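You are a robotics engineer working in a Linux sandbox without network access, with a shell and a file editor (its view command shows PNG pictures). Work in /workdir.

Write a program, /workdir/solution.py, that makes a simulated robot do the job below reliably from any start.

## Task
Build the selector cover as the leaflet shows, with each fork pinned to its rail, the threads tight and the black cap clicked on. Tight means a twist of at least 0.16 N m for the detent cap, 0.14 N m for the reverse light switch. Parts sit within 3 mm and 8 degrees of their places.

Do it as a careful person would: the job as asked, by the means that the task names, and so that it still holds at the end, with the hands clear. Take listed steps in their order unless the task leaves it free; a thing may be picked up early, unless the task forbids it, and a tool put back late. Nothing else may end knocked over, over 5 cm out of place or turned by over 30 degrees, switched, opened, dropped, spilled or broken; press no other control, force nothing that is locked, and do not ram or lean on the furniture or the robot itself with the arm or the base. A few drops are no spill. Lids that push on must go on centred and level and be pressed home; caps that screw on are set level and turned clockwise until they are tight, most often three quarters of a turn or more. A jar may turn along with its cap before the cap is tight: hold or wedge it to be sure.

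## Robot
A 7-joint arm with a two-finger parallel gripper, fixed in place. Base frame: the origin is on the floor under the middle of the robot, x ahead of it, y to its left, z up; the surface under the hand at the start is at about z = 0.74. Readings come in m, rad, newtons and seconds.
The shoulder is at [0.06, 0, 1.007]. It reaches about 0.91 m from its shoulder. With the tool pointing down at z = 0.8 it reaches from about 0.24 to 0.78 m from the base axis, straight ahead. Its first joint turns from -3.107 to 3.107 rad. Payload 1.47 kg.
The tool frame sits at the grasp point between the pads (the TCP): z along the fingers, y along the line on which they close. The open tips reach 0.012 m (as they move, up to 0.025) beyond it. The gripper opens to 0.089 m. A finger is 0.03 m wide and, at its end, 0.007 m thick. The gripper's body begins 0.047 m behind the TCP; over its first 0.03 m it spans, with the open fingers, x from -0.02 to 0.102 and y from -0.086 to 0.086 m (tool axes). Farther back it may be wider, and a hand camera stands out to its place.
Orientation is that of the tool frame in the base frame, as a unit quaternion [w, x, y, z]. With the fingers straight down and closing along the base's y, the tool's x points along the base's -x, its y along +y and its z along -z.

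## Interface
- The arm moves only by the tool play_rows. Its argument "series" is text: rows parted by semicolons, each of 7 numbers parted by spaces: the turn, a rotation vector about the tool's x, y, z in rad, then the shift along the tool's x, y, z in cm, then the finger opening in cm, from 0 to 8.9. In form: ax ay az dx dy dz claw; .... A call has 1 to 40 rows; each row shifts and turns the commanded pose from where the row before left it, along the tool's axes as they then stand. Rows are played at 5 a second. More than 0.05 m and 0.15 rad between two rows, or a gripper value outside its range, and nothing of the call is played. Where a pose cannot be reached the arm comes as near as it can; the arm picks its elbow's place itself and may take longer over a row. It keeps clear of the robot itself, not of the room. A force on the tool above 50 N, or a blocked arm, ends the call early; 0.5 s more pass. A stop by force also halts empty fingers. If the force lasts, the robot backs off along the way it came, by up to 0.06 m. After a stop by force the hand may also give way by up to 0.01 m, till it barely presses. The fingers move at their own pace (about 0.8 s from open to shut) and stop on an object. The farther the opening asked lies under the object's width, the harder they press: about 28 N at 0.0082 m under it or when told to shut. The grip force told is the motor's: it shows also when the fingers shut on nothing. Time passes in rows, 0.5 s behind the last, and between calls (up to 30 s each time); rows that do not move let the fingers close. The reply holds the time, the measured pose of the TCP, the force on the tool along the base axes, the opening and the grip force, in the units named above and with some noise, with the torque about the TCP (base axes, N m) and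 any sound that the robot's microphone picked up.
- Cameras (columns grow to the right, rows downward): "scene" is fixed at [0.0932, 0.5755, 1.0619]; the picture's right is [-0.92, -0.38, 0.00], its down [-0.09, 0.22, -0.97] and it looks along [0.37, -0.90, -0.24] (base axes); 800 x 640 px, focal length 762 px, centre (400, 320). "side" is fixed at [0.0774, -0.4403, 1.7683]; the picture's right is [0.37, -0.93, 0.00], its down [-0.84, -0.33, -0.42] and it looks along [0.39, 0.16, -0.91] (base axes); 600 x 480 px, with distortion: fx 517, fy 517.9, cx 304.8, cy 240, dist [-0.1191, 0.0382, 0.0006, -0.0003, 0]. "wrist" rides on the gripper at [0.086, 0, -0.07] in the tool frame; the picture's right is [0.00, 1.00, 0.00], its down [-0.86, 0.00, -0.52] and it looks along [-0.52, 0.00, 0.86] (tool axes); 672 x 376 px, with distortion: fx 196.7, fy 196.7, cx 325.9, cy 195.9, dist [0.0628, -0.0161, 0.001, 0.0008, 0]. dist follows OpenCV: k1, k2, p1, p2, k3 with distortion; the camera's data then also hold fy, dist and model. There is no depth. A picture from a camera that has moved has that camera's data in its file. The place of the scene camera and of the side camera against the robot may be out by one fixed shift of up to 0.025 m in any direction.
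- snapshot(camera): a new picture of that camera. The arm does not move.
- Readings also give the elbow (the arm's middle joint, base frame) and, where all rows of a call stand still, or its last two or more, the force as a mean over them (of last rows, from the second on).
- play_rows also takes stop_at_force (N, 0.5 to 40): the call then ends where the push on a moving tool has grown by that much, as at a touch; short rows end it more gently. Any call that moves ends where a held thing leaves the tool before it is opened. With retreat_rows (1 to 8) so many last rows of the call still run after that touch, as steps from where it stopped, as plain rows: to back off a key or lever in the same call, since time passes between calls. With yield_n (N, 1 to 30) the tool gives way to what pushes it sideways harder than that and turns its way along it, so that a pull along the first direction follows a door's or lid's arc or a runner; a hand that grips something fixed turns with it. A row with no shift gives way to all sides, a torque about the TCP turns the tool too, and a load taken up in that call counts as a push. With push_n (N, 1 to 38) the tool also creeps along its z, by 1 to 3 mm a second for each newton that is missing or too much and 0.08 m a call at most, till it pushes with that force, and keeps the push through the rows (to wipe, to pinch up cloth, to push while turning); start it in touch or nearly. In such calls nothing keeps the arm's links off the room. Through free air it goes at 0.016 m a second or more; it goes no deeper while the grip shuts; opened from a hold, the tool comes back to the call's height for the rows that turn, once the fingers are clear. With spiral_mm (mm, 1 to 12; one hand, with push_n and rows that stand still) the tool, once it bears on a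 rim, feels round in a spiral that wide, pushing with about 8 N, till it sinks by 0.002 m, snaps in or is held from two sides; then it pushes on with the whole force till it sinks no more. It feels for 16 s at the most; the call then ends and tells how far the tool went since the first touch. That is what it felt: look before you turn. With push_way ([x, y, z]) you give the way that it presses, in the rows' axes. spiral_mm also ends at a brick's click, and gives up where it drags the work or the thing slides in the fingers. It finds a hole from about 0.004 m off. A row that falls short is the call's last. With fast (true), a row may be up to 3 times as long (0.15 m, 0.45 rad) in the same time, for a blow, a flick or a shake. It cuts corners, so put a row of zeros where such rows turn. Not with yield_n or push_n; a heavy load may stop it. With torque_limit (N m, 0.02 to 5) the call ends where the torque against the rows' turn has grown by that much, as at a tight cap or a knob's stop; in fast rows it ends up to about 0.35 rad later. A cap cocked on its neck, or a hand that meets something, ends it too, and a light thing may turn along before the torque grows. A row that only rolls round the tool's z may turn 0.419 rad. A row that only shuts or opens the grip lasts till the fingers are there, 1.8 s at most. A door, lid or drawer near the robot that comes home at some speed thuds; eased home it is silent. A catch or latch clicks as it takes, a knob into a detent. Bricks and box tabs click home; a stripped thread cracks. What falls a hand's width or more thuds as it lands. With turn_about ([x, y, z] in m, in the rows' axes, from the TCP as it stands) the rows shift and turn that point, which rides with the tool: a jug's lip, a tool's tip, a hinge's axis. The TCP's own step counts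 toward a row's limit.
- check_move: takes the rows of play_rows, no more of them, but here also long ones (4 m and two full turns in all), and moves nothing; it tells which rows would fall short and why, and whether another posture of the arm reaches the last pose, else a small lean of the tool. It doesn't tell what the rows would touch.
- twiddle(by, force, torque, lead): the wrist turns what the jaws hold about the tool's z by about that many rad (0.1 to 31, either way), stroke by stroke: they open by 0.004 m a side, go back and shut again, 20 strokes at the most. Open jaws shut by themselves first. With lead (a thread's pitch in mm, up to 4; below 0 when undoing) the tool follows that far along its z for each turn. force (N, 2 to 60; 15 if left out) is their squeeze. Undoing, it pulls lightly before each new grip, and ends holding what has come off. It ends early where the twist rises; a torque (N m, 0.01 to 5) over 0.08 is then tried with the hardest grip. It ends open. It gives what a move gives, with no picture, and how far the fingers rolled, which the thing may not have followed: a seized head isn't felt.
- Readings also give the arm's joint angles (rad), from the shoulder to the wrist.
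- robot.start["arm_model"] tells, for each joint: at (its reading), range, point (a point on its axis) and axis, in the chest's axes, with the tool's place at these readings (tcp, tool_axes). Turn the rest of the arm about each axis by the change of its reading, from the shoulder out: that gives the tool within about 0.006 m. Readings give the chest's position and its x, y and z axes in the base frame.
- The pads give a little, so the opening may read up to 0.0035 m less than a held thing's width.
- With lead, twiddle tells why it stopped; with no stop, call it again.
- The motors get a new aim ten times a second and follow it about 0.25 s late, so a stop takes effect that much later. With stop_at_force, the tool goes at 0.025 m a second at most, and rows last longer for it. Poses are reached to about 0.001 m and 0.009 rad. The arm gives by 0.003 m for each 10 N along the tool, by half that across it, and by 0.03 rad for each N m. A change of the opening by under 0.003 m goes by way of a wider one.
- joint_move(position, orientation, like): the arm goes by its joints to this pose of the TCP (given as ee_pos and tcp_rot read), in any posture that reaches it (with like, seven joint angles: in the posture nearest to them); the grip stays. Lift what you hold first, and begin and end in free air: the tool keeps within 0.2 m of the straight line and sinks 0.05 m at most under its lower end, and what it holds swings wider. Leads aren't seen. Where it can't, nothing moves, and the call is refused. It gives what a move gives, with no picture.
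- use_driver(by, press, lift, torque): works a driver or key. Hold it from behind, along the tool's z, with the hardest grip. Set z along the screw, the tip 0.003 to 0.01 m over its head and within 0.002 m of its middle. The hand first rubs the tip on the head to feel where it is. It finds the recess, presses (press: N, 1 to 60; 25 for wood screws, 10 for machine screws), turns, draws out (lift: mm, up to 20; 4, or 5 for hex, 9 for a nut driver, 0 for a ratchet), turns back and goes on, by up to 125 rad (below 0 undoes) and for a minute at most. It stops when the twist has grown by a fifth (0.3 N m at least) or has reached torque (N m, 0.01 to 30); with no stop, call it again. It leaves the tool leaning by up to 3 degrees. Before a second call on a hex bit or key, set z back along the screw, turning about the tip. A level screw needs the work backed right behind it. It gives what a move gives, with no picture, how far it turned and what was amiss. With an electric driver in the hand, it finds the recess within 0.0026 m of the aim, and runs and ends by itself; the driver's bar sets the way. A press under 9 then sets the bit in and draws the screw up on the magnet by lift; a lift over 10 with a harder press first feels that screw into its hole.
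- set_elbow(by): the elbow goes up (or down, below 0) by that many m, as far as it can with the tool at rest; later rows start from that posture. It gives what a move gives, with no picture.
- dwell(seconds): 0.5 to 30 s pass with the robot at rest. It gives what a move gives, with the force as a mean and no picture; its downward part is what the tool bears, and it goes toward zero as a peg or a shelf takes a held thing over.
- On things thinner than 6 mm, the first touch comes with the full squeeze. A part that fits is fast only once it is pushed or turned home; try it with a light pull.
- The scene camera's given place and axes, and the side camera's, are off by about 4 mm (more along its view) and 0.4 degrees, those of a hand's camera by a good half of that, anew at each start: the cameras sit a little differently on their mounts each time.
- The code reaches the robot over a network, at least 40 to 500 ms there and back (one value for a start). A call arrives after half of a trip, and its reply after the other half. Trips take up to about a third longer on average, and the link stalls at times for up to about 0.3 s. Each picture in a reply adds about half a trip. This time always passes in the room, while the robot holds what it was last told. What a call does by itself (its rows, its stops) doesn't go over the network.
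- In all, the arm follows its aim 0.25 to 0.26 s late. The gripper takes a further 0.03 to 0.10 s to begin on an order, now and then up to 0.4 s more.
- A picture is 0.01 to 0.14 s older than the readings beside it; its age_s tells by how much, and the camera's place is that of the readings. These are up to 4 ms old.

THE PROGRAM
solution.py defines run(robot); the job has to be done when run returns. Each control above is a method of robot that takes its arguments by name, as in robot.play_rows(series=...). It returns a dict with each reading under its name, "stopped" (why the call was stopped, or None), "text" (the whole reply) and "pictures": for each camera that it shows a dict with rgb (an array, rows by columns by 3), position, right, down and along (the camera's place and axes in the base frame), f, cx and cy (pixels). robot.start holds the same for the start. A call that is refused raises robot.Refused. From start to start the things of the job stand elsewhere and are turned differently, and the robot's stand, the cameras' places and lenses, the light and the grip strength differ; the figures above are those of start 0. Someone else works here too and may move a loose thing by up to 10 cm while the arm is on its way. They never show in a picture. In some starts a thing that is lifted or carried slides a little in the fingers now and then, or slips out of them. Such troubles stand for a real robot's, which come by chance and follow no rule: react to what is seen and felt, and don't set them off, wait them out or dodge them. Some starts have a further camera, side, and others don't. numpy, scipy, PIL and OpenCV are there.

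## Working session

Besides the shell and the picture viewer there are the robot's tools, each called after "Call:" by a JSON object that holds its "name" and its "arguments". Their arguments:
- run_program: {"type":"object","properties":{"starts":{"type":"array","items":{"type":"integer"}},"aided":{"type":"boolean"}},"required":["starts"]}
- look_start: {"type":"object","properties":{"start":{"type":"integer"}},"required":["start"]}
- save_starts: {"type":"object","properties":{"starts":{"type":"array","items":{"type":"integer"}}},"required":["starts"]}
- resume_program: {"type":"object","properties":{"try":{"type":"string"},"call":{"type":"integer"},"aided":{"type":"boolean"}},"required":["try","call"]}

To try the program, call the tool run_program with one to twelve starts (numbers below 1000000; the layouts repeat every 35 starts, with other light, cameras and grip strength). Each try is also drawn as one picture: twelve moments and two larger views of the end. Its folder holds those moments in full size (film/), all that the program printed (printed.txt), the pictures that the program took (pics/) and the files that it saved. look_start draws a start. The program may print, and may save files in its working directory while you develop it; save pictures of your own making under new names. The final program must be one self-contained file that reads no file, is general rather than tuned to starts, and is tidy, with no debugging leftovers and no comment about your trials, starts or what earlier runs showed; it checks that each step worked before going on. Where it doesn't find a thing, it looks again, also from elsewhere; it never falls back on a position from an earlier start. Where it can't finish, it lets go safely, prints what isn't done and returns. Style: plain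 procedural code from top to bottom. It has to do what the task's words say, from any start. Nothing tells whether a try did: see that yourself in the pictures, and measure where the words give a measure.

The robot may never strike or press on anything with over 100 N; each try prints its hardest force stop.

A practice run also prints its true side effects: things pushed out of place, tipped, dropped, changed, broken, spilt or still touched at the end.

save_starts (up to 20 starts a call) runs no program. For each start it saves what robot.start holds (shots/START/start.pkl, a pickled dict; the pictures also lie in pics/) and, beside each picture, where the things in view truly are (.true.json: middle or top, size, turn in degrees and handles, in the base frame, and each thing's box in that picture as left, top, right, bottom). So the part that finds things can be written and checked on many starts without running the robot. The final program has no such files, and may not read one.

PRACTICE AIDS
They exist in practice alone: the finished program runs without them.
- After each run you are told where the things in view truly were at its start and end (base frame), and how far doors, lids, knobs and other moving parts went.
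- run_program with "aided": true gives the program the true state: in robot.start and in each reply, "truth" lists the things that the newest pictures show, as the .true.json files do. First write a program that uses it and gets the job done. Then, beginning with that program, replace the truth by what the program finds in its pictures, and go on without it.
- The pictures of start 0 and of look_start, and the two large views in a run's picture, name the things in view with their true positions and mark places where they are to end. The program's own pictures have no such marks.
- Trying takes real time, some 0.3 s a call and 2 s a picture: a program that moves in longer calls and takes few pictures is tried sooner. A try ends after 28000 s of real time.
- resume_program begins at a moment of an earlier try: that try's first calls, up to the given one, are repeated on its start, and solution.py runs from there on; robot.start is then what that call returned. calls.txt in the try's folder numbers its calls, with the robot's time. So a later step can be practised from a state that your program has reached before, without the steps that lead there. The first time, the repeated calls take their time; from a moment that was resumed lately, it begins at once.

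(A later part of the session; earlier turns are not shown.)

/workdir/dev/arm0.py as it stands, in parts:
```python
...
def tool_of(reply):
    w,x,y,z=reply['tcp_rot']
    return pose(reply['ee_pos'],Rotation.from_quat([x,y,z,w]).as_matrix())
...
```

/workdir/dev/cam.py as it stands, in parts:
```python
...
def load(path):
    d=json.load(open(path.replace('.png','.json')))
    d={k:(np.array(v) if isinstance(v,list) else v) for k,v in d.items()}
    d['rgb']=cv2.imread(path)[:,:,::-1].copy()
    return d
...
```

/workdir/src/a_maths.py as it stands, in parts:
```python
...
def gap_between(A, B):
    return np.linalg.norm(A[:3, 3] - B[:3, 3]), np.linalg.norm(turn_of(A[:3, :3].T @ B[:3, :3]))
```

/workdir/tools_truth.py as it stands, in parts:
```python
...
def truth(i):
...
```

View /workdir/tmp/m1.png

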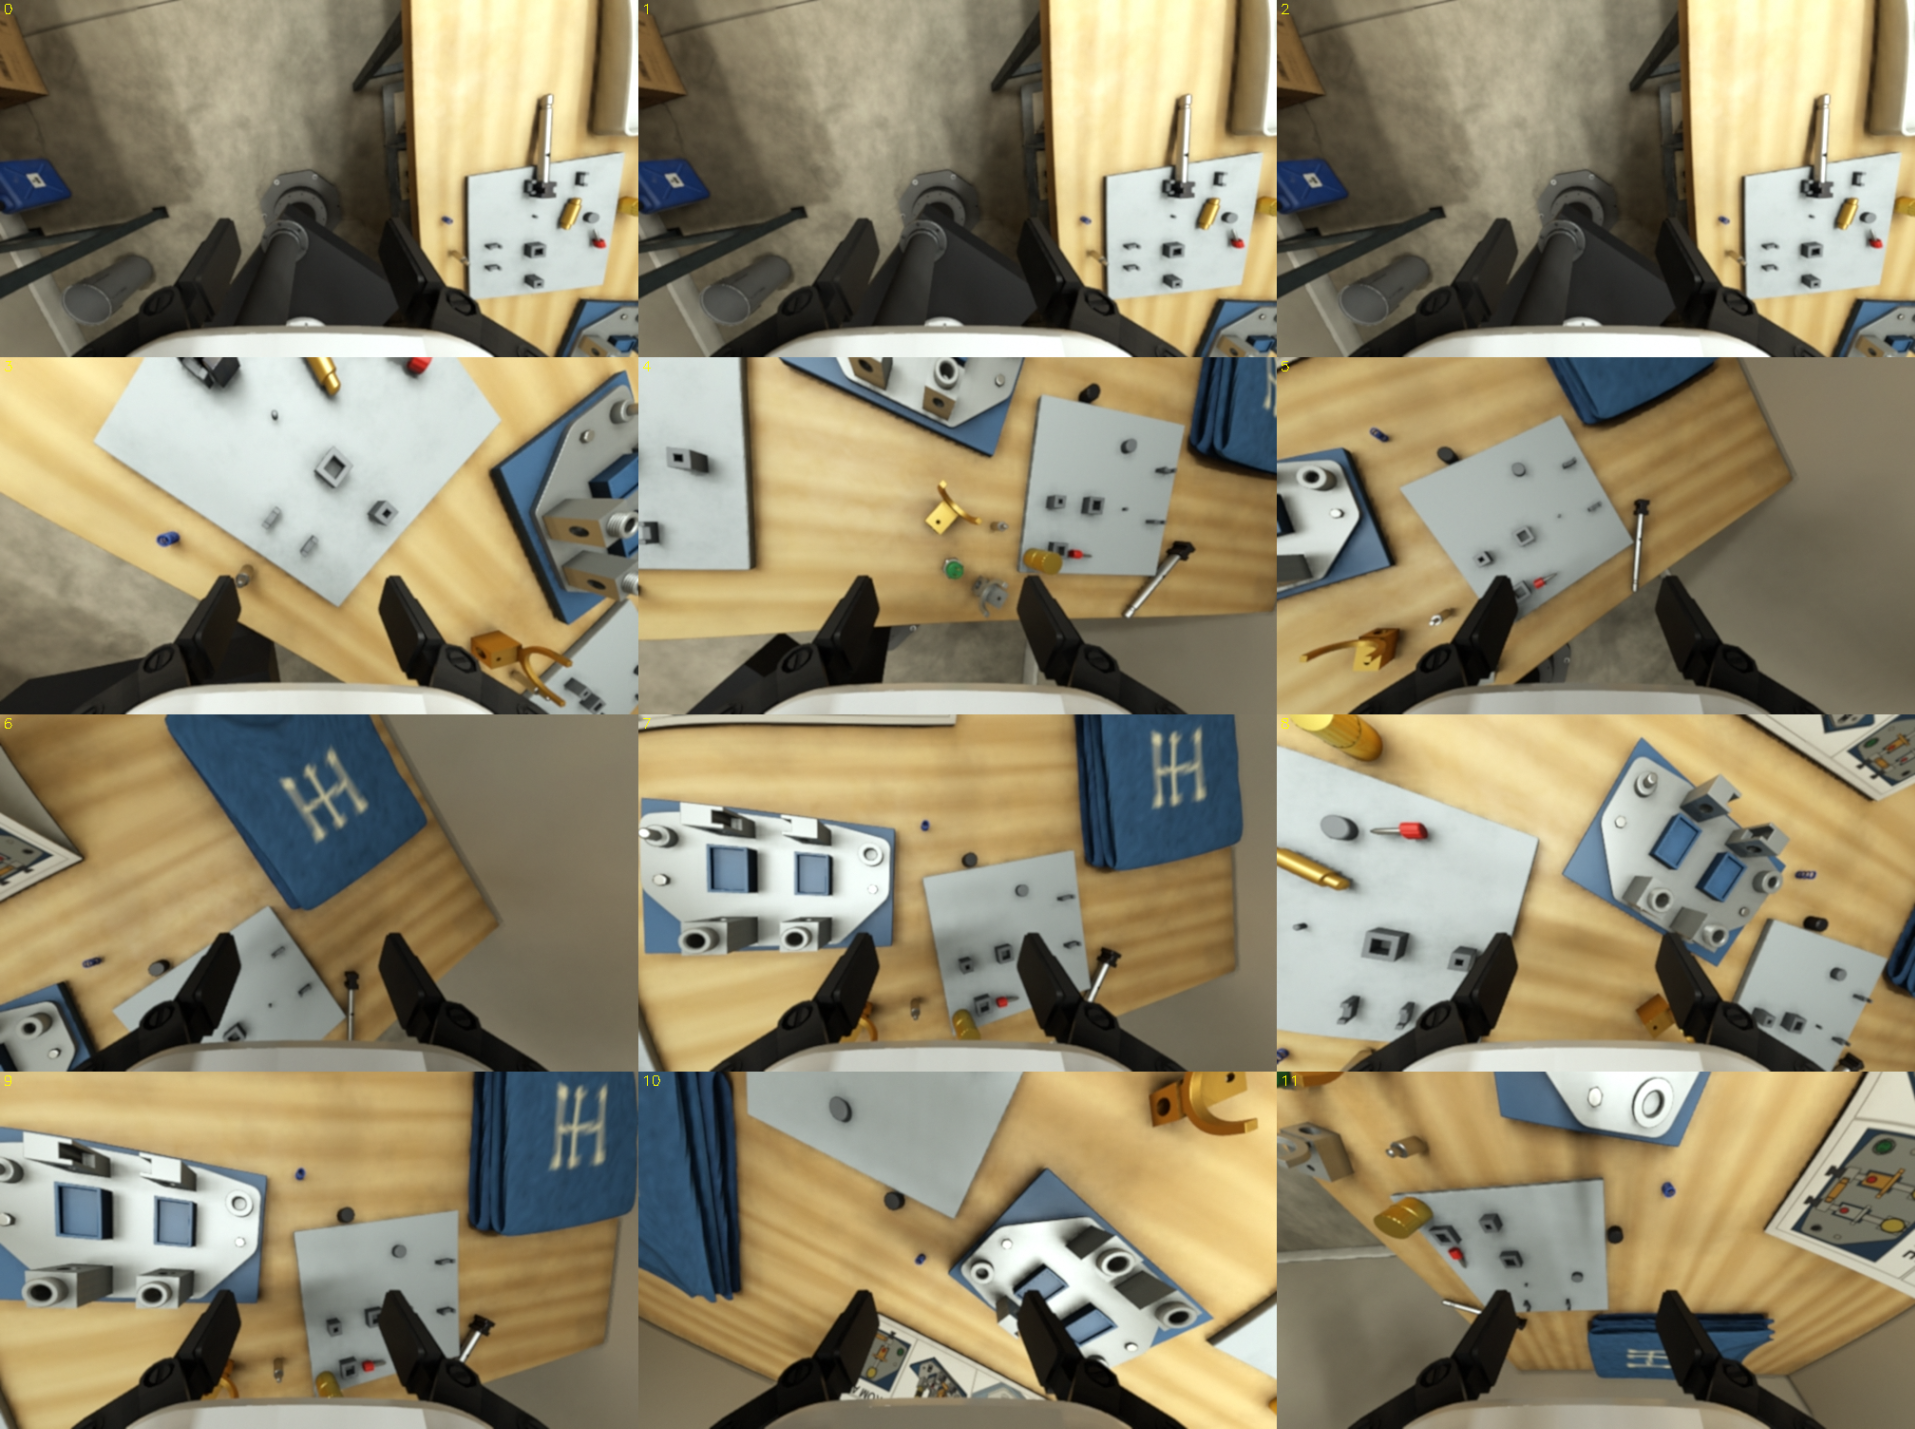

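```bash
cd /workdir; ls; cat src/a_maths.py; cat dev/arm0.py; cat solution.py
```

```text
dev
pics
runs
shots
solution.py
src
start0
tmp
tools_montage.py
tools_truth.py
"""Builds the selector cover.

The hand camera surveys the bench and shape models are fitted to the edges in its pictures.
Each part is then picked, measured in the hand, fitted by touch and checked.
Shapes are given in millimetres; everything else is in metres, radians and newtons.
"""
from types import SimpleNamespace as Record

import cv2
import numpy as np
from scipy import ndimage
from scipy.spatial import ConvexHull, cKDTree
from scipy.spatial.transform import Rotation

MM = 0.001
DEG = np.pi / 180
X, Y, Z = np.eye(3)


# ---------------------------------------------------------------- poses

def unit(v):
    v = np.asarray(v, float)
    return v / (np.linalg.norm(v, axis=-1, keepdims=True) + 1e-12)


def wrap(angle):
    return (angle + np.pi) % (2 * np.pi) - np.pi


def turn(vector):
    return Rotation.from_rotvec(vector).as_matrix()


def turn_of(matrix):
    return Rotation.from_matrix(matrix).as_rotvec()


def pose(place=(0, 0, 0), axes=np.eye(3)):
    place, axes = np.asarray(place, float), np.asarray(axes, float)
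    T = np.zeros(np.broadcast_shapes(place.shape[:-1], axes.shape[:-2]) + (4, 4))
    T[..., :3, :3], T[..., :3, 3], T[..., 3, 3] = axes, place, 1
    return T


def axes_from(z, x):
    z = unit(z)
    x = unit(x - z * np.sum(z * x, -1, keepdims=True))
    return np.stack(np.broadcast_arrays(x, np.cross(z, x), z), -1)


def inverse(T):
    return np.linalg.inv(T)


def apply(T, points):
    return np.asarray(points) @ T[:3, :3].T + T[:3, 3]


def shifted(T, by):
    return pose(by) @ T


def turned(T, vector, about):
    R = turn(vector)
    return pose(about - R @ about, R) @ T


def heading(angle):
    return np.stack([np.cos(angle), np.sin(angle), np.zeros_like(angle)], -1)


def bearing(v):
    return np.arctan2(v[..., 1], v[..., 0])


def gap_between(A, B):
    return np.linalg.norm(A[:3, 3] - B[:3, 3]), np.linalg.norm(turn_of(A[:3, :3].T @ B[:3, :3]))

SHOULDER=np.array([0.06,0,1.007])
DOWN=np.diag([1.,-1,-1])
CAMERA=pose([0.0856,0,-0.0704],axes_from([-0.5171,0,0.8559],Y))
def tool_of(reply):
    w,x,y,z=reply['tcp_rot']
    return pose(reply['ee_pos'],Rotation.from_quat([x,y,z,w]).as_matrix())
def connect(robot):
    return Record(robot=robot,reply=robot.start,aim=tool_of(robot.start),claw=0.089,log=[])
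def stance(T):
    az=bearing(T[:3,3]-SHOULDER)
    R=turn(-az*Z)@T[:3,:3]
    c=np.cross(-Z,R[:,2]); lean=unit(c)*np.arctan2(np.linalg.norm(c),-R[2,2])
    return lean,bearing((turn(-lean)@R)[:,0])
def standing(place,lean,spin):
    return pose(place,turn(bearing(place-SHOULDER)*Z)@turn(lean)@turn(spin*Z)@DOWN)
def sweep(A,B,step=0.045,twist=0.14):
    (la,sa),(lb,sb)=stance(A),stance(B)
    n=1
    while True:
        P=[standing(A[:3,3]+f*(B[:3,3]-A[:3,3]),la+f*(lb-la),sa+f*(sb-sa)) for f in np.linspace(0,1,n+1)]
        g=np.array([gap_between(a,b) for a,b in zip(P,P[1:])]).max(0)
        if g[0]<=step and g[1]<=twist: return P[1:]
        n=max(n+1,int(n*max(g[0]/step,g[1]/twist)))
def play(c,poses,**kw):
    for i in range(0,len(poses),40):
        rows=[];q0=c.reply['joint angles'];A=c.aim
        for T in poses[i:i+40]:
            D=inverse(c.aim)@T
            rows.append(np.r_[turn_of(D[:3,:3]),D[:3,3]*100,c.claw*100]);c.aim=T
        c.reply=c.robot.play_rows(series='; '.join(' '.join('%.6f'%v for v in r) for r in rows),**kw)
        c.log.append((q0,A,poses[i:i+40],{k:v for k,v in c.reply.items() if k not in('truth','pictures')}))
        if c.reply['stopped']:
            c.aim=tool_of(c.reply);print('STOP',c.reply['stopped'][:60]);break
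    return c.reply
def goto(c,T):
    return play(c,sweep(c.aim,T)+[T])
def eye_at(place,pitch,spin=0.,roll=0.):
    T=standing(np.asarray(place,float),np.array([roll,-pitch,0]),spin)
    return shifted(T,place-(T@CAMERA)[:3,3])
"""Builds the selector cover.

The hand camera surveys the bench and shape models are fitted to the edges in its pictures.
Each part is then picked, measured in the hand, fitted by touch and checked.
Shapes are given in millimetres; everything else is in metres, radians and newtons.
"""
from types import SimpleNamespace as Record

import cv2
import numpy as np
from scipy import ndimage
from scipy.spatial import ConvexHull, cKDTree
from scipy.spatial.transform import Rotation

MM = 0.001
DEG = np.pi / 180
X, Y, Z = np.eye(3)


# ---------------------------------------------------------------- poses

def unit(v):
    v = np.asarray(v, float)
    return v / (np.linalg.norm(v, axis=-1, keepdims=True) + 1e-12)


def wrap(angle):
    return (angle + np.pi) % (2 * np.pi) - np.pi


def turn(vector):
    return Rotation.from_rotvec(vector).as_matrix()


def turn_of(matrix):
    return Rotation.from_matrix(matrix).as_rotvec()


def pose(place=(0, 0, 0), axes=np.eye(3)):
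    place, axes = np.asarray(place, float), np.asarray(axes, float)
    T = np.zeros(np.broadcast_shapes(place.shape[:-1], axes.shape[:-2]) + (4, 4))
    T[..., :3, :3], T[..., :3, 3], T[..., 3, 3] = axes, place, 1
    return T


def axes_from(z, x):
    z = unit(z)
    x = unit(x - z * np.sum(z * x, -1, keepdims=True))
    return np.stack(np.broadcast_arrays(x, np.cross(z, x), z), -1)


def inverse(T):
    return np.linalg.inv(T)


def apply(T, points):
    return np.asarray(points) @ T[:3, :3].T + T[:3, 3]


def shifted(T, by):
    return pose(by) @ T


def turned(T, vector, about):
    R = turn(vector)
    return pose(about - R @ about, R) @ T


def heading(angle):
    return np.stack([np.cos(angle), np.sin(angle), np.zeros_like(angle)], -1)


def bearing(v):
    return np.arctan2(v[..., 1], v[..., 0])


def gap_between(A, B):
    return np.linalg.norm(A[:3, 3] - B[:3, 3]), np.linalg.norm(turn_of(A[:3, :3].T @ B[:3, :3]))

SHOULDER=np.array([0.06,0,1.007])
DOWN=np.diag([1.,-1,-1])
CAMERA=pose([0.0856,0,-0.0704],axes_from([-0.5171,0,0.8559],Y))
def tool_of(reply):
    w,x,y,z=reply['tcp_rot']
    return pose(reply['ee_pos'],Rotation.from_quat([x,y,z,w]).as_matrix())
def connect(robot):
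    return Record(robot=robot,reply=robot.start,aim=tool_of(robot.start),claw=0.089,log=[])
def stance(T):
    az=bearing(T[:3,3]-SHOULDER)
    R=turn(-az*Z)@T[:3,:3]
    c=np.cross(-Z,R[:,2]); lean=unit(c)*np.arctan2(np.linalg.norm(c),-R[2,2])
    return lean,bearing((turn(-lean)@R)[:,0])
def standing(place,lean,spin):
    return pose(place,turn(bearing(place-SHOULDER)*Z)@turn(lean)@turn(spin*Z)@DOWN)
def sweep(A,B,step=0.045,twist=0.14):
    (la,sa),(lb,sb)=stance(A),stance(B)
    n=1
    while True:
        P=[standing(A[:3,3]+f*(B[:3,3]-A[:3,3]),la+f*(lb-la),sa+f*(sb-sa)) for f in np.linspace(0,1,n+1)]
        g=np.array([gap_between(a,b) for a,b in zip(P,P[1:])]).max(0)
        if g[0]<=step and g[1]<=twist: return P[1:]
        n=max(n+1,int(n*max(g[0]/step,g[1]/twist)))
def play(c,poses,**kw):
    for i in range(0,len(poses),40):
        rows=[];q0=c.reply['joint angles'];A=c.aim
        for T in poses[i:i+40]:
            D=inverse(c.aim)@T
            rows.append(np.r_[turn_of(D[:3,:3]),D[:3,3]*100,c.claw*100]);c.aim=T
        c.reply=c.robot.play_rows(series='; '.join(' '.join('%.6f'%v for v in r) for r in rows),**kw)
        c.log.append((q0,A,poses[i:i+40],{k:v for k,v in c.reply.items() if k not in('truth','pictures')}))
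        if c.reply['stopped']:
            c.aim=tool_of(c.reply);print('STOP',c.reply['stopped'][:60]);break
    return c.reply
def goto(c,T):
    return play(c,sweep(c.aim,T)+[T])
def eye_at(place,pitch,spin=0.,roll=0.):
    T=standing(np.asarray(place,float),np.array([roll,-pitch,0]),spin)
    return shifted(T,place-(T@CAMERA)[:3,3])
import pickle,os,socket,time
def run(robot):
    c=connect(robot)
    t0=time.time()
    tr=robot.start['truth']
    cov=np.array([t['centre'] for t in tr if t['name']=='selector cover'][0])
    pts=np.array([t['centre'][:2] for t in tr]);u=np.linalg.svd(pts-pts.mean(0))[2][0];u=np.r_[u,0];v=np.cross(u,Z)
    if v@(cov-SHOULDER)<0: u,v=-u,-v
    views=[]
    def shot(tag):
        p=robot.snapshot(camera='wrist')['pictures']['wrist']
        views.append((tag,{k:x for k,x in p.items() if k!='rgb'},c.reply['ee_pos'],c.reply['tcp_rot'],c.claw))
    goto(c,shifted(c.aim,[0,0,max(0,1.04-c.aim[2,3])]))
    azs=np.arange(-80,121,40)*DEG
    for az in azs:
        goto(c,eye_at(SHOULDER*[1,1,0]+0.5*heading(az)+1.14*Z,31*DEG));shot('high')
    for row,dv in enumerate([-0.19,-0.04]):
        for du in np.linspace(0.48,-0.48,8)*(1 if row==0 else -1):
            p=cov*[1,1,0]+u*du+v*dv+0.97*Z
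            d=(p-SHOULDER)*[1,1,0];r=np.linalg.norm(d);p=p+unit(d)*(np.clip(r,0.34,0.76)-r)
            goto(c,eye_at(p,28*DEG));shot('low')
    goto(c,eye_at(cov*[1,1,0]+0.97*Z,28*DEG))
    az=bearing(cov-SHOULDER)
    for spin,pitch,roll in [(0,25,0),(-1.6,0,0),(-2.6,0,0),(2.6,0,0),(1.6,0,0),(1.0,25,0)]:
        T=standing(cov*[1,1,0]+0.85*Z-0.0*heading(az),np.array([roll,-pitch,0])*DEG,spin)
        T=shifted(T,-0.04*unit(T[:3,0]*[1,1,0]))
        goto(c,T);shot('cover')
    pickle.dump(dict(views=views,log=c.log,model=robot.start['arm_model']),open('survey.pkl','wb'))
    print(socket.gethostname(),os.cpu_count(),round(time.time()-t0),round(time.process_time()))
```

```bash
cd /workdir; cat dev/cam.py dev/vw.py tools_truth.py tools_montage.py; cat dev/lib1.py; ls runs; ls runs/008_start0 runs/008_start0/pics | head -80
```

```text
import numpy as np, cv2, json, pickle
def load(path):
    d=json.load(open(path.replace('.png','.json')))
    d={k:(np.array(v) if isinstance(v,list) else v) for k,v in d.items()}
    d['rgb']=cv2.imread(path)[:,:,::-1].copy()
    return d
def axes(p): 
    M=np.array([p['right'],p['down'],p['along']]); U,_,V=np.linalg.svd(M); return U@V
def proj(p,X):
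    c=(np.asarray(X,float)-p['position'])@axes(p).T
    x,y=c[...,0]/c[...,2],c[...,1]/c[...,2]
    k1,k2,p1,p2,k3=p.get('dist',np.zeros(5))
    r2=x*x+y*y; g=1+k1*r2+k2*r2*r2+k3*r2**3
    xd=x*g+2*p1*x*y+p2*(r2+2*x*x); yd=y*g+p1*(r2+2*y*y)+2*p2*x*y
    return np.stack([p['f']*xd+p['cx'],p.get('fy',p['f'])*yd+p['cy']],-1)
def ray(p,uv):
    K=np.array([[p['f'],0,p['cx']],[0,p.get('fy',p['f']),p['cy']],[0,0,1]])
    uv=np.asarray(uv,float)
    xy=cv2.undistortPointsIter(uv.reshape(-1,1,2),K,np.asarray(p.get('dist',np.zeros(5)),float),None,None,(3,50,1e-9)).reshape(-1,2)
    d=np.c_[xy,np.ones(len(xy))]@axes(p)
    return (d/np.linalg.norm(d,axis=1)[:,None]).reshape(uv.shape[:-1]+(3,))
def hit(p,uv,z):
    d=ray(p,uv); return p['position']+d*((z-p['position'][2])/d[...,2:])
def tri(obs):
    A=np.zeros((3,3));b=np.zeros(3)
    for p,uv in obs:
        d=ray(p,uv);M=np.eye(3)-np.outer(d,d);A+=M;b+=M@p['position']
    return np.linalg.solve(A,b)
def ortho(p,o,ex,ey,rx,ry,res):
    xs=np.arange(rx[0],rx[1],res); ys=np.arange(ry[1],ry[0],-res)
    X=np.asarray(o)+xs[None,:,None]*np.asarray(ex)+ys[:,None,None]*np.asarray(ey)
    uv=proj(p,X).astype(np.float32)
    return cv2.remap(p['rgb'],uv[...,0],uv[...,1],cv2.INTER_CUBIC)
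import sys; sys.path.insert(0,'/workdir'); sys.path.insert(0,'/workdir/dev')
from cam import *
from tools_montage import montage
import pickle, glob
def pk(path):
    r=pickle.load(open(path,'rb')); return list(r['pictures'].values())[0]
def crop(p,x0,y0,x1,y1,s):
    return cv2.resize(np.ascontiguousarray(p['rgb'][y0:y1,x0:x1,::-1]),None,fx=s,fy=s,interpolation=cv2.INTER_CUBIC)
import json, glob, numpy as np
def truth(i):
    out=[]
    for c in ('scene','wrist','side'):
        try: t=json.load(open(f'shots/{i}/pics/000_{c}.true.json'))['things']
        except FileNotFoundError: continue
        for x in t:
            if not any(y['name']==x['name'] and np.allclose(y['centre'],x['centre'],atol=2e-3) for y in out): out.append(x)
    return out
import sys, cv2, numpy as np
def montage(files, cols, out, scale=1.0, labels=None):
    ims=[cv2.imread(f) if isinstance(f,str) else f for f in files]
    h=max(i.shape[0] for i in ims); w=max(i.shape[1] for i in ims)
    rows=(len(ims)+cols-1)//cols
    M=np.zeros((rows*h,cols*w,3),np.uint8)
    for k,i in enumerate(ims):
        i=i.copy()
        cv2.putText(i,str(labels[k]) if labels else str(k),(3,14),cv2.FONT_HERSHEY_SIMPLEX,0.5,(0,255,255),1)
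        M[(k//cols)*h:(k//cols)*h+i.shape[0],(k%cols)*w:(k%cols)*w+i.shape[1]]=i
    if scale!=1: M=cv2.resize(M,None,fx=scale,fy=scale,interpolation=cv2.INTER_AREA if scale<1 else cv2.INTER_CUBIC)
    cv2.imwrite(out,M)

def go(p=None,R=None,claw=None,step=0.045,turn=0.14,n=None,quiet=True,**kw):
    """move relative to the tracked commanded pose"""
    p0,R0=S['p'],S['R']
    R=R0 if R is None else R
    p=p0 if p is None else np.asarray(p,float)
    if claw is not None: S['claw']=claw
    rows=rows_to(p0,R0,p,R,S['claw'],step,turn,n)
    for i in range(0,len(rows),40):
        r=play(rows[i:i+40],**kw)
        if r['stopped']: break
    S['p'],S['R']=p,R
    p1,R1=pose_of(r)
    if r['stopped'] or 'push_n' in kw: S['p'],S['R']=p1,R1
    if not quiet or r['stopped'] or np.linalg.norm(p1-p)>0.003:
        print('go',np.round(p1,4),'err',np.round((p1-p)*1000,1),np.round(Rot.from_matrix(R1@R.T).as_rotvec()*1000,1),r['stopped'],r['t'],r['joint angles'],'F',r['force'],'w',r['grip_width'],r['gripper_force'])
    return r
def azim(p): return np.arctan2(p[1],p[0]-0.06)
def wrap(a): return (a+np.pi)%(2*np.pi)-np.pi
def travel(p,yaw):
    """tool-down move that keeps joint 7 in range"""
    p0,R0=S['p'],S['R']; p=np.asarray(p,float)
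    a0,a1=azim(p0),azim(p)
    s0=wrap(np.arctan2(R0[1,0],R0[0,0])-a0); s1=wrap(yaw-a1)
    r0,r1=np.hypot(p0[0]-.06,p0[1]),np.hypot(p[0]-.06,p[1])
    n=int(max(1,np.ceil((abs(a1-a0)*max(r0,r1)+abs(r1-r0)+abs(p[2]-p0[2]))/0.045),np.ceil(abs(a1+s1-a0-s0)/0.14)))
    rows=[]
    for k in range(1,n+1):
        f=k/n;a=a0+(a1-a0)*f;r=r0+(r1-r0)*f
        pk=np.array([.06+r*np.cos(a),r*np.sin(a),p0[2]+(p[2]-p0[2])*f]);Rk=down(a+s0+(s1-s0)*f)
        rows+=rows_to(p0,R0,pk,Rk,S['claw'],0.049,0.149);p0,R0=pk,Rk
    rows.append([0]*6+[S['claw']])
    for i in range(0,len(rows),40):
        r=play(rows[i:i+40])
        if r['stopped']: break
    S['p'],S['R']=p0,R0
    p1,R1=pose_of(r)
    if r['stopped']: S['p'],S['R']=p1,R1
    if r['stopped'] or np.linalg.norm(p1-p)>0.003: print('travel',np.round((p1-p)*1000,1),r['stopped'],r['joint angles'])
    return r
def best_yaw(p,yaw):
    c=[yaw,yaw+np.pi]
    return min(c,key=lambda y:abs(abs(wrap(y-azim(p)))-1.9)+10*(abs(wrap(y-azim(p)))>2.9))
def grip(c):
    S['claw']=c
    r=play([[0,0,0,0,0,0,c]]*2); print('grip',c,r['grip_width'],r['gripper_force'],r.get('mean force')); return r
def thing(name,k=0):
    return [t for t in S['robot'].start['truth'] if t['name']==name][k]
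003_start1
004_start0
005_start0
006_start0
007_start0
007_start34
007_start6
008_start0
008_start1
008_start12
008_start13
008_start15
008_start17
008_start22
008_start28
008_start3
008_start32
008_start33
008_start8
runs/008_start0:
calls.txt
film
film.png
pics
printed.txt
solution.py
survey.pkl

runs/008_start0/pics:
000_scene.json
000_scene.png
000_side.json
000_side.png
000_wrist.json
000_wrist.png
003_wrist.json
003_wrist.png
006_wrist.json
006_wrist.png
009_wrist.json
009_wrist.png
011_wrist.json
011_wrist.png
014_wrist.json
014_wrist.png
016_wrist.json
016_wrist.png
019_wrist.json
019_wrist.png
021_wrist.json
021_wrist.png
023_wrist.json
023_wrist.png
026_wrist.json
026_wrist.png
028_wrist.json
028_wrist.png
030_wrist.json
030_wrist.png
033_wrist.json
033_wrist.png
035_wrist.json
035_wrist.png
037_wrist.json
037_wrist.png
040_wrist.json
040_wrist.png
042_wrist.json
042_wrist.png
044_wrist.json
044_wrist.png
047_wrist.json
047_wrist.png
049_wrist.json
049_wrist.png
051_wrist.json
051_wrist.png
054_wrist.json
054_wrist.png
057_wrist.json
057_wrist.png
060_wrist.json
060_wrist.png
062_wrist.json
062_wrist.png
065_wrist.json
065_wrist.png
067_wrist.json
067_wrist.png
070_wrist.json
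070_wrist.png
```

```bash
cd /workdir; cat > dev/chk33.py <<'E'
import pickle,numpy as np,sys
np.set_printoptions(precision=3,suppress=True,linewidth=200)
exec(open('src/a_maths.py').read());exec(open('dev/arm0.py').read())
for s in [0,1,3,8,12,13,15,17,22,28,32,33]:
    d=pickle.load(open(f'runs/008_start{s}/survey.pkl','rb'))
    bad=[]
    for k,(q0,A,P,r) in enumerate(d['log']):
        g=gap_between(P[-1],tool_of(r))
        if g[0]>0.004 or g[1]>0.03 or r['stopped']: bad.append(k)
    print(s,len(d['log']),bad)
d=pickle.load(open(f'runs/008_start33/survey.pkl','rb'))
for k,(q0,A,P,r) in enumerate(d['log'][:8]):
    print(k,np.array(q0),A[:3,3],P[-1][:3,3],len(P),r['ee_pos'],r['stopped']);print(r['text'][:700])
E
python dev/chk33.py
```

```text
0 30 [11]
1 30 [6, 7, 12, 18]
3 30 []
8 31 [9, 13, 19, 23, 24, 25, 26, 27, 28, 29, 30]
12 31 [3, 14, 23]
13 30 [22, 23, 24, 25, 26, 27, 28, 29]
15 31 [8, 9, 10, 11, 12, 13, 14, 15, 16, 17, 18, 19, 20, 21, 22, 23, 24, 25, 26, 27, 28, 29, 30]
17 31 [8, 9, 10, 11, 12, 13, 14, 15, 16, 17, 18, 19, 20, 21, 22, 23, 24, 25, 26, 27, 28, 29, 30]
22 30 [5, 10, 20]
28 30 []
32 31 [4, 19, 23, 24, 25, 26, 27, 28, 29, 30]
33 33 [1, 2, 3, 4, 5, 6, 7, 8, 9, 10, 11, 12, 13, 14, 15, 16, 17, 18, 19, 20, 21, 22, 23, 24, 25, 26, 27, 28, 29, 30, 31, 32]
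0 [ 1.47  -0.379  0.016  2.321  0.007  1.199 -1.66 ] [0.09  0.362 1.   ] [0.09  0.362 1.04 ] 2 [0.0918, 0.3629, 1.0393] None
t: 1.1
ee_pos: [0.0918, 0.3629, 1.0393]
tcp_rot: [0.0, 0.0, 1.0, 0.001]
force: [0.7, 0.0, -0.1]
wrist_torque: [-0.01, 0.01, 0.0]
grip_width: 0.0885
gripper_force: 0.2
joint angles: [1.463, -0.391, 0.017, 2.218, 0.007, 1.312, -1.665]
elbow: [0.0538, -0.0609, 1.2971]
joints allow a turn about the tool's z of: [5.061, -1.571]
chest position: [-0.0, -0.0001, 1.0071]
chest axes: [[1.0, 0.0, 0.0], [0.0, 1.0, 0.0], [0.0, 0.0, 1.0]]
1 [ 1.463 -0.391  0.017  2.218  0.007  1.312 -1.665] [0.09  0.362 1.04 ] [0.106 0.098 1.039] 40 [0.106, 0.1054, 1.0388] None
t: 10.0
ee_pos: [0.106, 0.1054, 1.0388]
tcp_rot: [0.0, 0.406, 0.91, 0.083]
force: [0.4, 0.1, 0.3]
wrist_torque: [0.03, 0.0, 0.0]
grip_width: 0.0885
gripper_force: 0.1
joint angles: [1.154, -1.531, 0.003, 2.724, 0.002, 1.782, -1.147]
elbow: [-0.0601, -0.2619, 1.0698]
out of reach, approached as far as the arm can: row 40 (row 40: the arm would meet the robot's body; short by 0.007 m and 0.035 rad)
joints allow a turn about the tool's z of: [1.92, 0.0]
chest position: [-0.0, -0.0001, 1.0071]
chest axes: [[1.0, 0.0, 0.0], [0.0, 1.0, 0.0], [0.0, 0.0, 1.0]]
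2 [ 1.154 -1.531  0.003  2.724  0.002  1.782 -1.147] [0.106 0.098 1.039] [ 0.123 -0.166  1.037] 40 [0.106, 0.1055, 1.0388] None
t: 11.0
ee_pos: [0.106, 0.1055, 1.0388]
tcp_rot: [0.0, 0.406, 0.91, 0.083]
force: [0.3, 0.2, 1.0]
wrist_torque: [-0.02, 0.01, -0.01]
grip_width: 0.0885
gripper_force: 0.1
joint angles: [1.154, -1.529, 0.003, 2.724, 0.002, 1.782, -1.147]
elbow: [-0.059, -0.2651, 1.075]
out of reach, approached as far as the arm can: row 1 (row 1: the arm would meet the robot's body; short by 0.005 m and 0.052 rad)
joints allow a turn about the tool's z of: [1.92, 0.0]
chest position: [-0.0, -0.0001, 1.0071]
chest axes: [[1.0, 0.0, 0.0], [0.0, 1.0, 0.0], [0.0, 0.0, 1.0]]
3 [ 1.154 -1.529  0.003  2.724  0.002  1.782 -1.147] [ 0.123 -0.166  1.037] [ 0.139 -0.429  1.036] 40 [0.154, 0.3617, 0.9925] None
t: 19.8
ee_pos: [0.154, 0.3617, 0.9925]
tcp_rot: [-0.067, 0.683, 0.709, 0.162]
force: [-0.2, -0.4, 0.6]
wrist_torque: [0.02, 0.01, 0.01]
grip_width: 0.0885
gripper_force: 0.1
joint angles: [0.885, -0.663, 0.415, 2.621, 0.318, 0.805, -0.525]
elbow: [-0.0475, -0.0999, 1.2686]
joints allow a turn about the tool's z of: [2.269, -3.665]
chest position: [-0.0, -0.0001, 1.0071]
chest axes: [[1.0, 0.0, 0.0], [0.0, 1.0, 0.0], [0.0, 0.0, 1.0]]
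4 [ 0.885 -0.663  0.415  2.621  0.318  0.805 -0.525] [ 0.139 -0.429  1.036] [ 0.14  -0.456  1.036] 5 [0.16, 0.3876, 0.9872] None
t: 21.5
ee_pos: [0.16, 0.3876, 0.9872]
tcp_rot: [-0.078, 0.703, 0.686, 0.169]
force: [0.5, 0.4, 0.3]
wrist_torque: [-0.02, 0.02, 0.0]
grip_width: 0.0885
gripper_force: 0.0
joint angles: [0.846, -0.567, 0.463, 2.578, 0.319, 0.726, -0.457]
elbow: [-0.0376, -0.072, 1.2793]
joints allow a turn about the tool's z of: [2.269, -3.665]
chest position: [-0.0, -0.0001, 1.0071]
chest axes: [[1.0, 0.0, 0.0], [0.0, 1.0, 0.0], [0.0, 0.0, 1.0]]
5 [ 0.846 -0.567  0.463  2.578  0.319  0.726 -0.457] [ 0.14  -0.456  1.036] [ 0.415 -0.298  1.036] 9 [-0.1315, 0.2995, 0.9699] None
t: 25.9
ee_pos: [-0.1315, 0.2995, 0.9699]
tcp_rot: [-0.143, 0.456, 0.876, 0.067]
force: [0.3, -0.7, 0.6]
wrist_torque: [0.0, 0.02, 0.02]
grip_width: 0.0885
gripper_force: 0.1
joint angles: [3.005, -0.892, -0.77, 2.644, -0.754, 0.998, 0.534]
elbow: [0.266, 0.0093, 1.224]
out of reach, approached as far as the arm can: row 8 (row 8: the arm would meet the robot's body; short by 0.01 m and 0.017 rad)
joints allow a turn about the tool's z of: [0.0, -2.094]
chest position: [-0.0, -0.0001, 1.0071]
chest axes: [[1.0, 0.0, 0.0], [0.0, 1.0, 0.0], [0.0, 0.0, 1.0]]
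6 [ 3.005 -0.892 -0.77   2.644 -0.754  0.998  0.534] [ 0.415 -0.298  1.036] [0.523 0.    1.036] 9 [-0.1308, 0.2997, 0.9702] None
t: 27.3
ee_pos: [-0.1308, 0.2997, 0.9702]
tcp_rot: [-0.143, 0.456, 0.876, 0.065]
force: [0.3, 0.4, 0.4]
wrist_torque: [0.02, 0.0, 0.01]
grip_width: 0.0885
gripper_force: 0.2
joint angles: [3.004, -0.895, -0.771, 2.646, -0.754, 0.997, 0.532]
elbow: [0.2667, 0.0079, 1.2164]
out of reach, approached as far as the arm can: row 1 (row 1: the arm would meet the robot's body; short by 0.04 m and 0.087 rad)
joints allow a turn about the tool's z of: [0.0, -2.094]
chest position: [-0.0, -0.0001, 1.0071]
chest axes: [[1.0, 0.0, 0.0], [0.0, 1.0, 0.0], [0.0, 0.0, 1.0]]
7 [ 3.004 -0.895 -0.771  2.646 -0.754  0.997  0.532] [0.523 0.    1.036] [0.415 0.298 1.036] 9 [-0.1308, 0.2997, 0.9702] None
t: 28.8
ee_pos: [-0.1308, 0.2997, 0.9702]
tcp_rot: [-0.143, 0.456, 0.876, 0.065]
force: [-0.5, 0.7, -0.6]
wrist_torque: [0.0, 0.01, 0.0]
grip_width: 0.0885
gripper_force: 0.1
joint angles: [3.004, -0.895, -0.771, 2.646, -0.754, 0.997, 0.532]
elbow: [0.2669, 0.01, 1.2201]
out of reach, approached as far as the arm can: row 1 (row 1: the arm would meet the robot's body; short by 0.041 m and 0.087 rad)
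joints allow a turn about the tool's z of: [0.0, -2.094]
chest position: [-0.0, -0.0001, 1.0071]
chest axes: [[1.0, 0.0, 0.0], [0.0, 1.0, 0.0], [0.0, 0.0, 1.0]]
```

```bash
cd /workdir; cat > dev/chk.py <<'E'
import pickle,numpy as np,json
np.set_printoptions(precision=4,suppress=True,linewidth=200)
from tools_truth import truth
for i in range(0,35,4):
    s=pickle.load(open(f'shots/{i}/start.pkl','rb'))
    c=[t for t in truth(i) if t['name']=='selector cover']
    print(i,s['chest position'],s['ee_pos'],c[0]['centre'] if c else None)
s=pickle.load(open(f'shots/0/start.pkl','rb'))
print(s['arm_model'])
for t in truth(0): print(t)
print(json.load(open('shots/0/pics/000_side.true.json')).keys())
E
PYTHONPATH=. python dev/chk.py
```

```text
0 [-0.0, 0.0, 1.007] [0.4287, -0.3184, 1.0502] [0.524, -0.335, 0.771]
4 [0.0001, 0.0001, 1.0071] [0.4694, 0.0852, 1.0509] [0.611, 0.355, 0.771]
8 [0.0001, -0.0001, 1.007] [0.2617, 0.367, 1.0882] [0.536, 0.281, 0.771]
12 [0.0, -0.0001, 1.0069] [0.4295, 0.3171, 1.0664] [0.534, 0.224, 0.771]
16 [0.0, 0.0, 1.007] [0.46, 0.0523, 0.9875] [0.505, 0.31, 0.771]
20 [0.0001, -0.0, 1.0069] [0.3952, 0.3589, 1.0454] [0.456, 0.439, 0.771]
24 [-0.0002, 0.0001, 1.007] [0.3773, -0.1041, 1.0645] [0.424, -0.219, 0.771]
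28 [-0.0001, 0.0001, 1.0071] [0.4605, 0.0441, 1.0043] [0.689, 0.216, 0.771]
32 [-0.0001, 0.0001, 1.0068] [0.2598, 0.3319, 1.0527] [0.607, 0.352, 0.771]
{'at': [-0.66026, 0.02548, -0.05323, 1.77256, 0.00157, 1.34321, 2.42723], 'range': [[-3.05433, 3.05433], [-2.02458, 2.05949], [-3.05433, 3.05433], [-0.05236, 3.15905], [-3.05433, 3.05433], [-1.65806, 3.10669], [-3.05433, 3.05433]], 'point': [[0.06, 0.0, 0.0], [0.06, 0.0, 0.0], [0.0659, -0.0046, 0.2929], [0.1056, -0.0389, 0.2916], [0.3711, -0.2687, 0.2899], [0.3711, -0.2687, 0.2899], [0.4286, -0.3185, 0.1929]], 'axis': [[0.0, 0.0, 1.0], [0.6133, 0.7899, 0.0], [0.0201, -0.0156, 0.9997], [0.6545, 0.7561, -0.0014], [0.7365, -0.6379, -0.2253], [0.6547, 0.7559, 0.0002], [0.0004, -0.0001, -1.0]], 'slides': [False, False, False, False, False, False, False], 'tcp': [0.4286, -0.3185, 0.0431], 'tool_axes': [[-1.0, -0.0005, -0.0004], [-0.0005, 1.0, -0.0001], [0.0004, -0.0001, -1.0]]}
{'name': 'selector cover', 'centre': [0.524, -0.335, 0.771], 'size': [0.23, 0.15, 0.062], 'yaw': -94.0, 'tilt': 0, 'foot_top_z': [0.74, 0.802], 'box': [270, 334, 448, 422]}
{'name': 'big shift fork', 'centre': [0.374, 0.118, 0.771], 'size': [0.056, 0.038, 0.063], 'yaw': 179.0, 'tilt': 0, 'foot_top_z': [0.74, 0.803], 'box': [261, 491, 331, 599]}
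{'name': 'selector rail', 'centre': [0.392, -0.044, 0.758], 'size': [0.02, 0.155, 0.018], 'yaw': -177.0, 'tilt': 1, 'foot_top_z': [0.747, 0.769], 'box': [315, 443, 391, 520]}
{'name': 'fork pin', 'centre': [0.276, 0.034, 0.747], 'size': [0.013, 0.013, 0.035], 'yaw': -2.0, 'tilt': 90, 'foot_top_z': [0.739, 0.754], 'box': [437, 532, 461, 560]}
{'name': 'detent plunger', 'centre': [0.417, -0.405, 0.759], 'size': [0.012, 0.012, 0.038], 'yaw': -94.0, 'tilt': 0, 'foot_top_z': [0.74, 0.777], 'box': [450, 357, 459, 384]}
{'name': 'detent spring', 'centre': [0.361, 0.08, 0.745], 'size': [0.011, 0.011, 0.016], 'yaw': -180.0, 'tilt': 90, 'foot_top_z': [0.738, 0.753], 'box': [318, 546, 337, 566]}
{'name': 'small shift fork', 'centre': [0.397, -0.458, 0.768], 'size': [0.044, 0.038, 0.057], 'yaw': 12.0, 'tilt': 0, 'foot_top_z': [0.74, 0.797], 'box': [463, 338, 495, 379]}
{'name': 'selector rail', 'centre': [0.477, -0.623, 0.758], 'size': [0.02, 0.155, 0.018], 'yaw': 32.0, 'tilt': 1, 'foot_top_z': [0.747, 0.769], 'box': [447, 316, 477, 346]}
{'name': 'fork pin', 'centre': [0.361, -0.389, 0.757], 'size': [0.013, 0.013, 0.035], 'yaw': -102.0, 'tilt': 0, 'foot_top_z': [0.74, 0.775], 'box': [485, 366, 495, 392]}
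{'name': 'detent plunger', 'centre': [0.598, -0.59, 0.759], 'size': [0.012, 0.012, 0.038], 'yaw': -85.0, 'tilt': 0, 'foot_top_z': [0.74, 0.777], 'box': [385, 319, 392, 340]}
{'name': 'detent spring', 'centre': [0.271, -0.334, 0.748], 'size': [0.011, 0.011, 0.016], 'yaw': 165.0, 'tilt': 0, 'foot_top_z': [0.74, 0.756], 'box': [542, 401, 551, 414]}
{'name': 'interlock plunger', 'centre': [0.589, -0.046, 0.747], 'size': [0.054, 0.014, 0.014], 'yaw': 62.0, 'tilt': 0, 'foot_top_z': [0.74, 0.754], 'box': [168, 443, 218, 464]}
{'name': 'detent cap', 'centre': [0.291, -0.217, 0.759], 'size': [0.029, 0.029, 0.038], 'yaw': -177.0, 'tilt': 0, 'foot_top_z': [0.74, 0.778], 'box': [494, 408, 521, 449]}
{'name': 'detent cap', 'centre': [0.5, -0.497, 0.769], 'size': [0.029, 0.029, 0.038], 'yaw': -38.0, 'tilt': 0, 'foot_top_z': [0.75, 0.788], 'box': [414, 328, 432, 357]}
{'name': 'reverse light switch', 'centre': [0.292, -0.395, 0.76], 'size': [0.028, 0.024, 0.04], 'yaw': 119.0, 'tilt': 0, 'foot_top_z': [0.74, 0.78], 'box': [531, 367, 552, 398]}
{'name': 'breather cap', 'centre': [0.38, -0.35, 0.747], 'size': [0.02, 0.02, 0.015], 'yaw': 86.0, 'tilt': 0, 'foot_top_z': [0.74, 0.755], 'box': [460, 386, 475, 401]}
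dict_keys(['time_s', 'things'])
```

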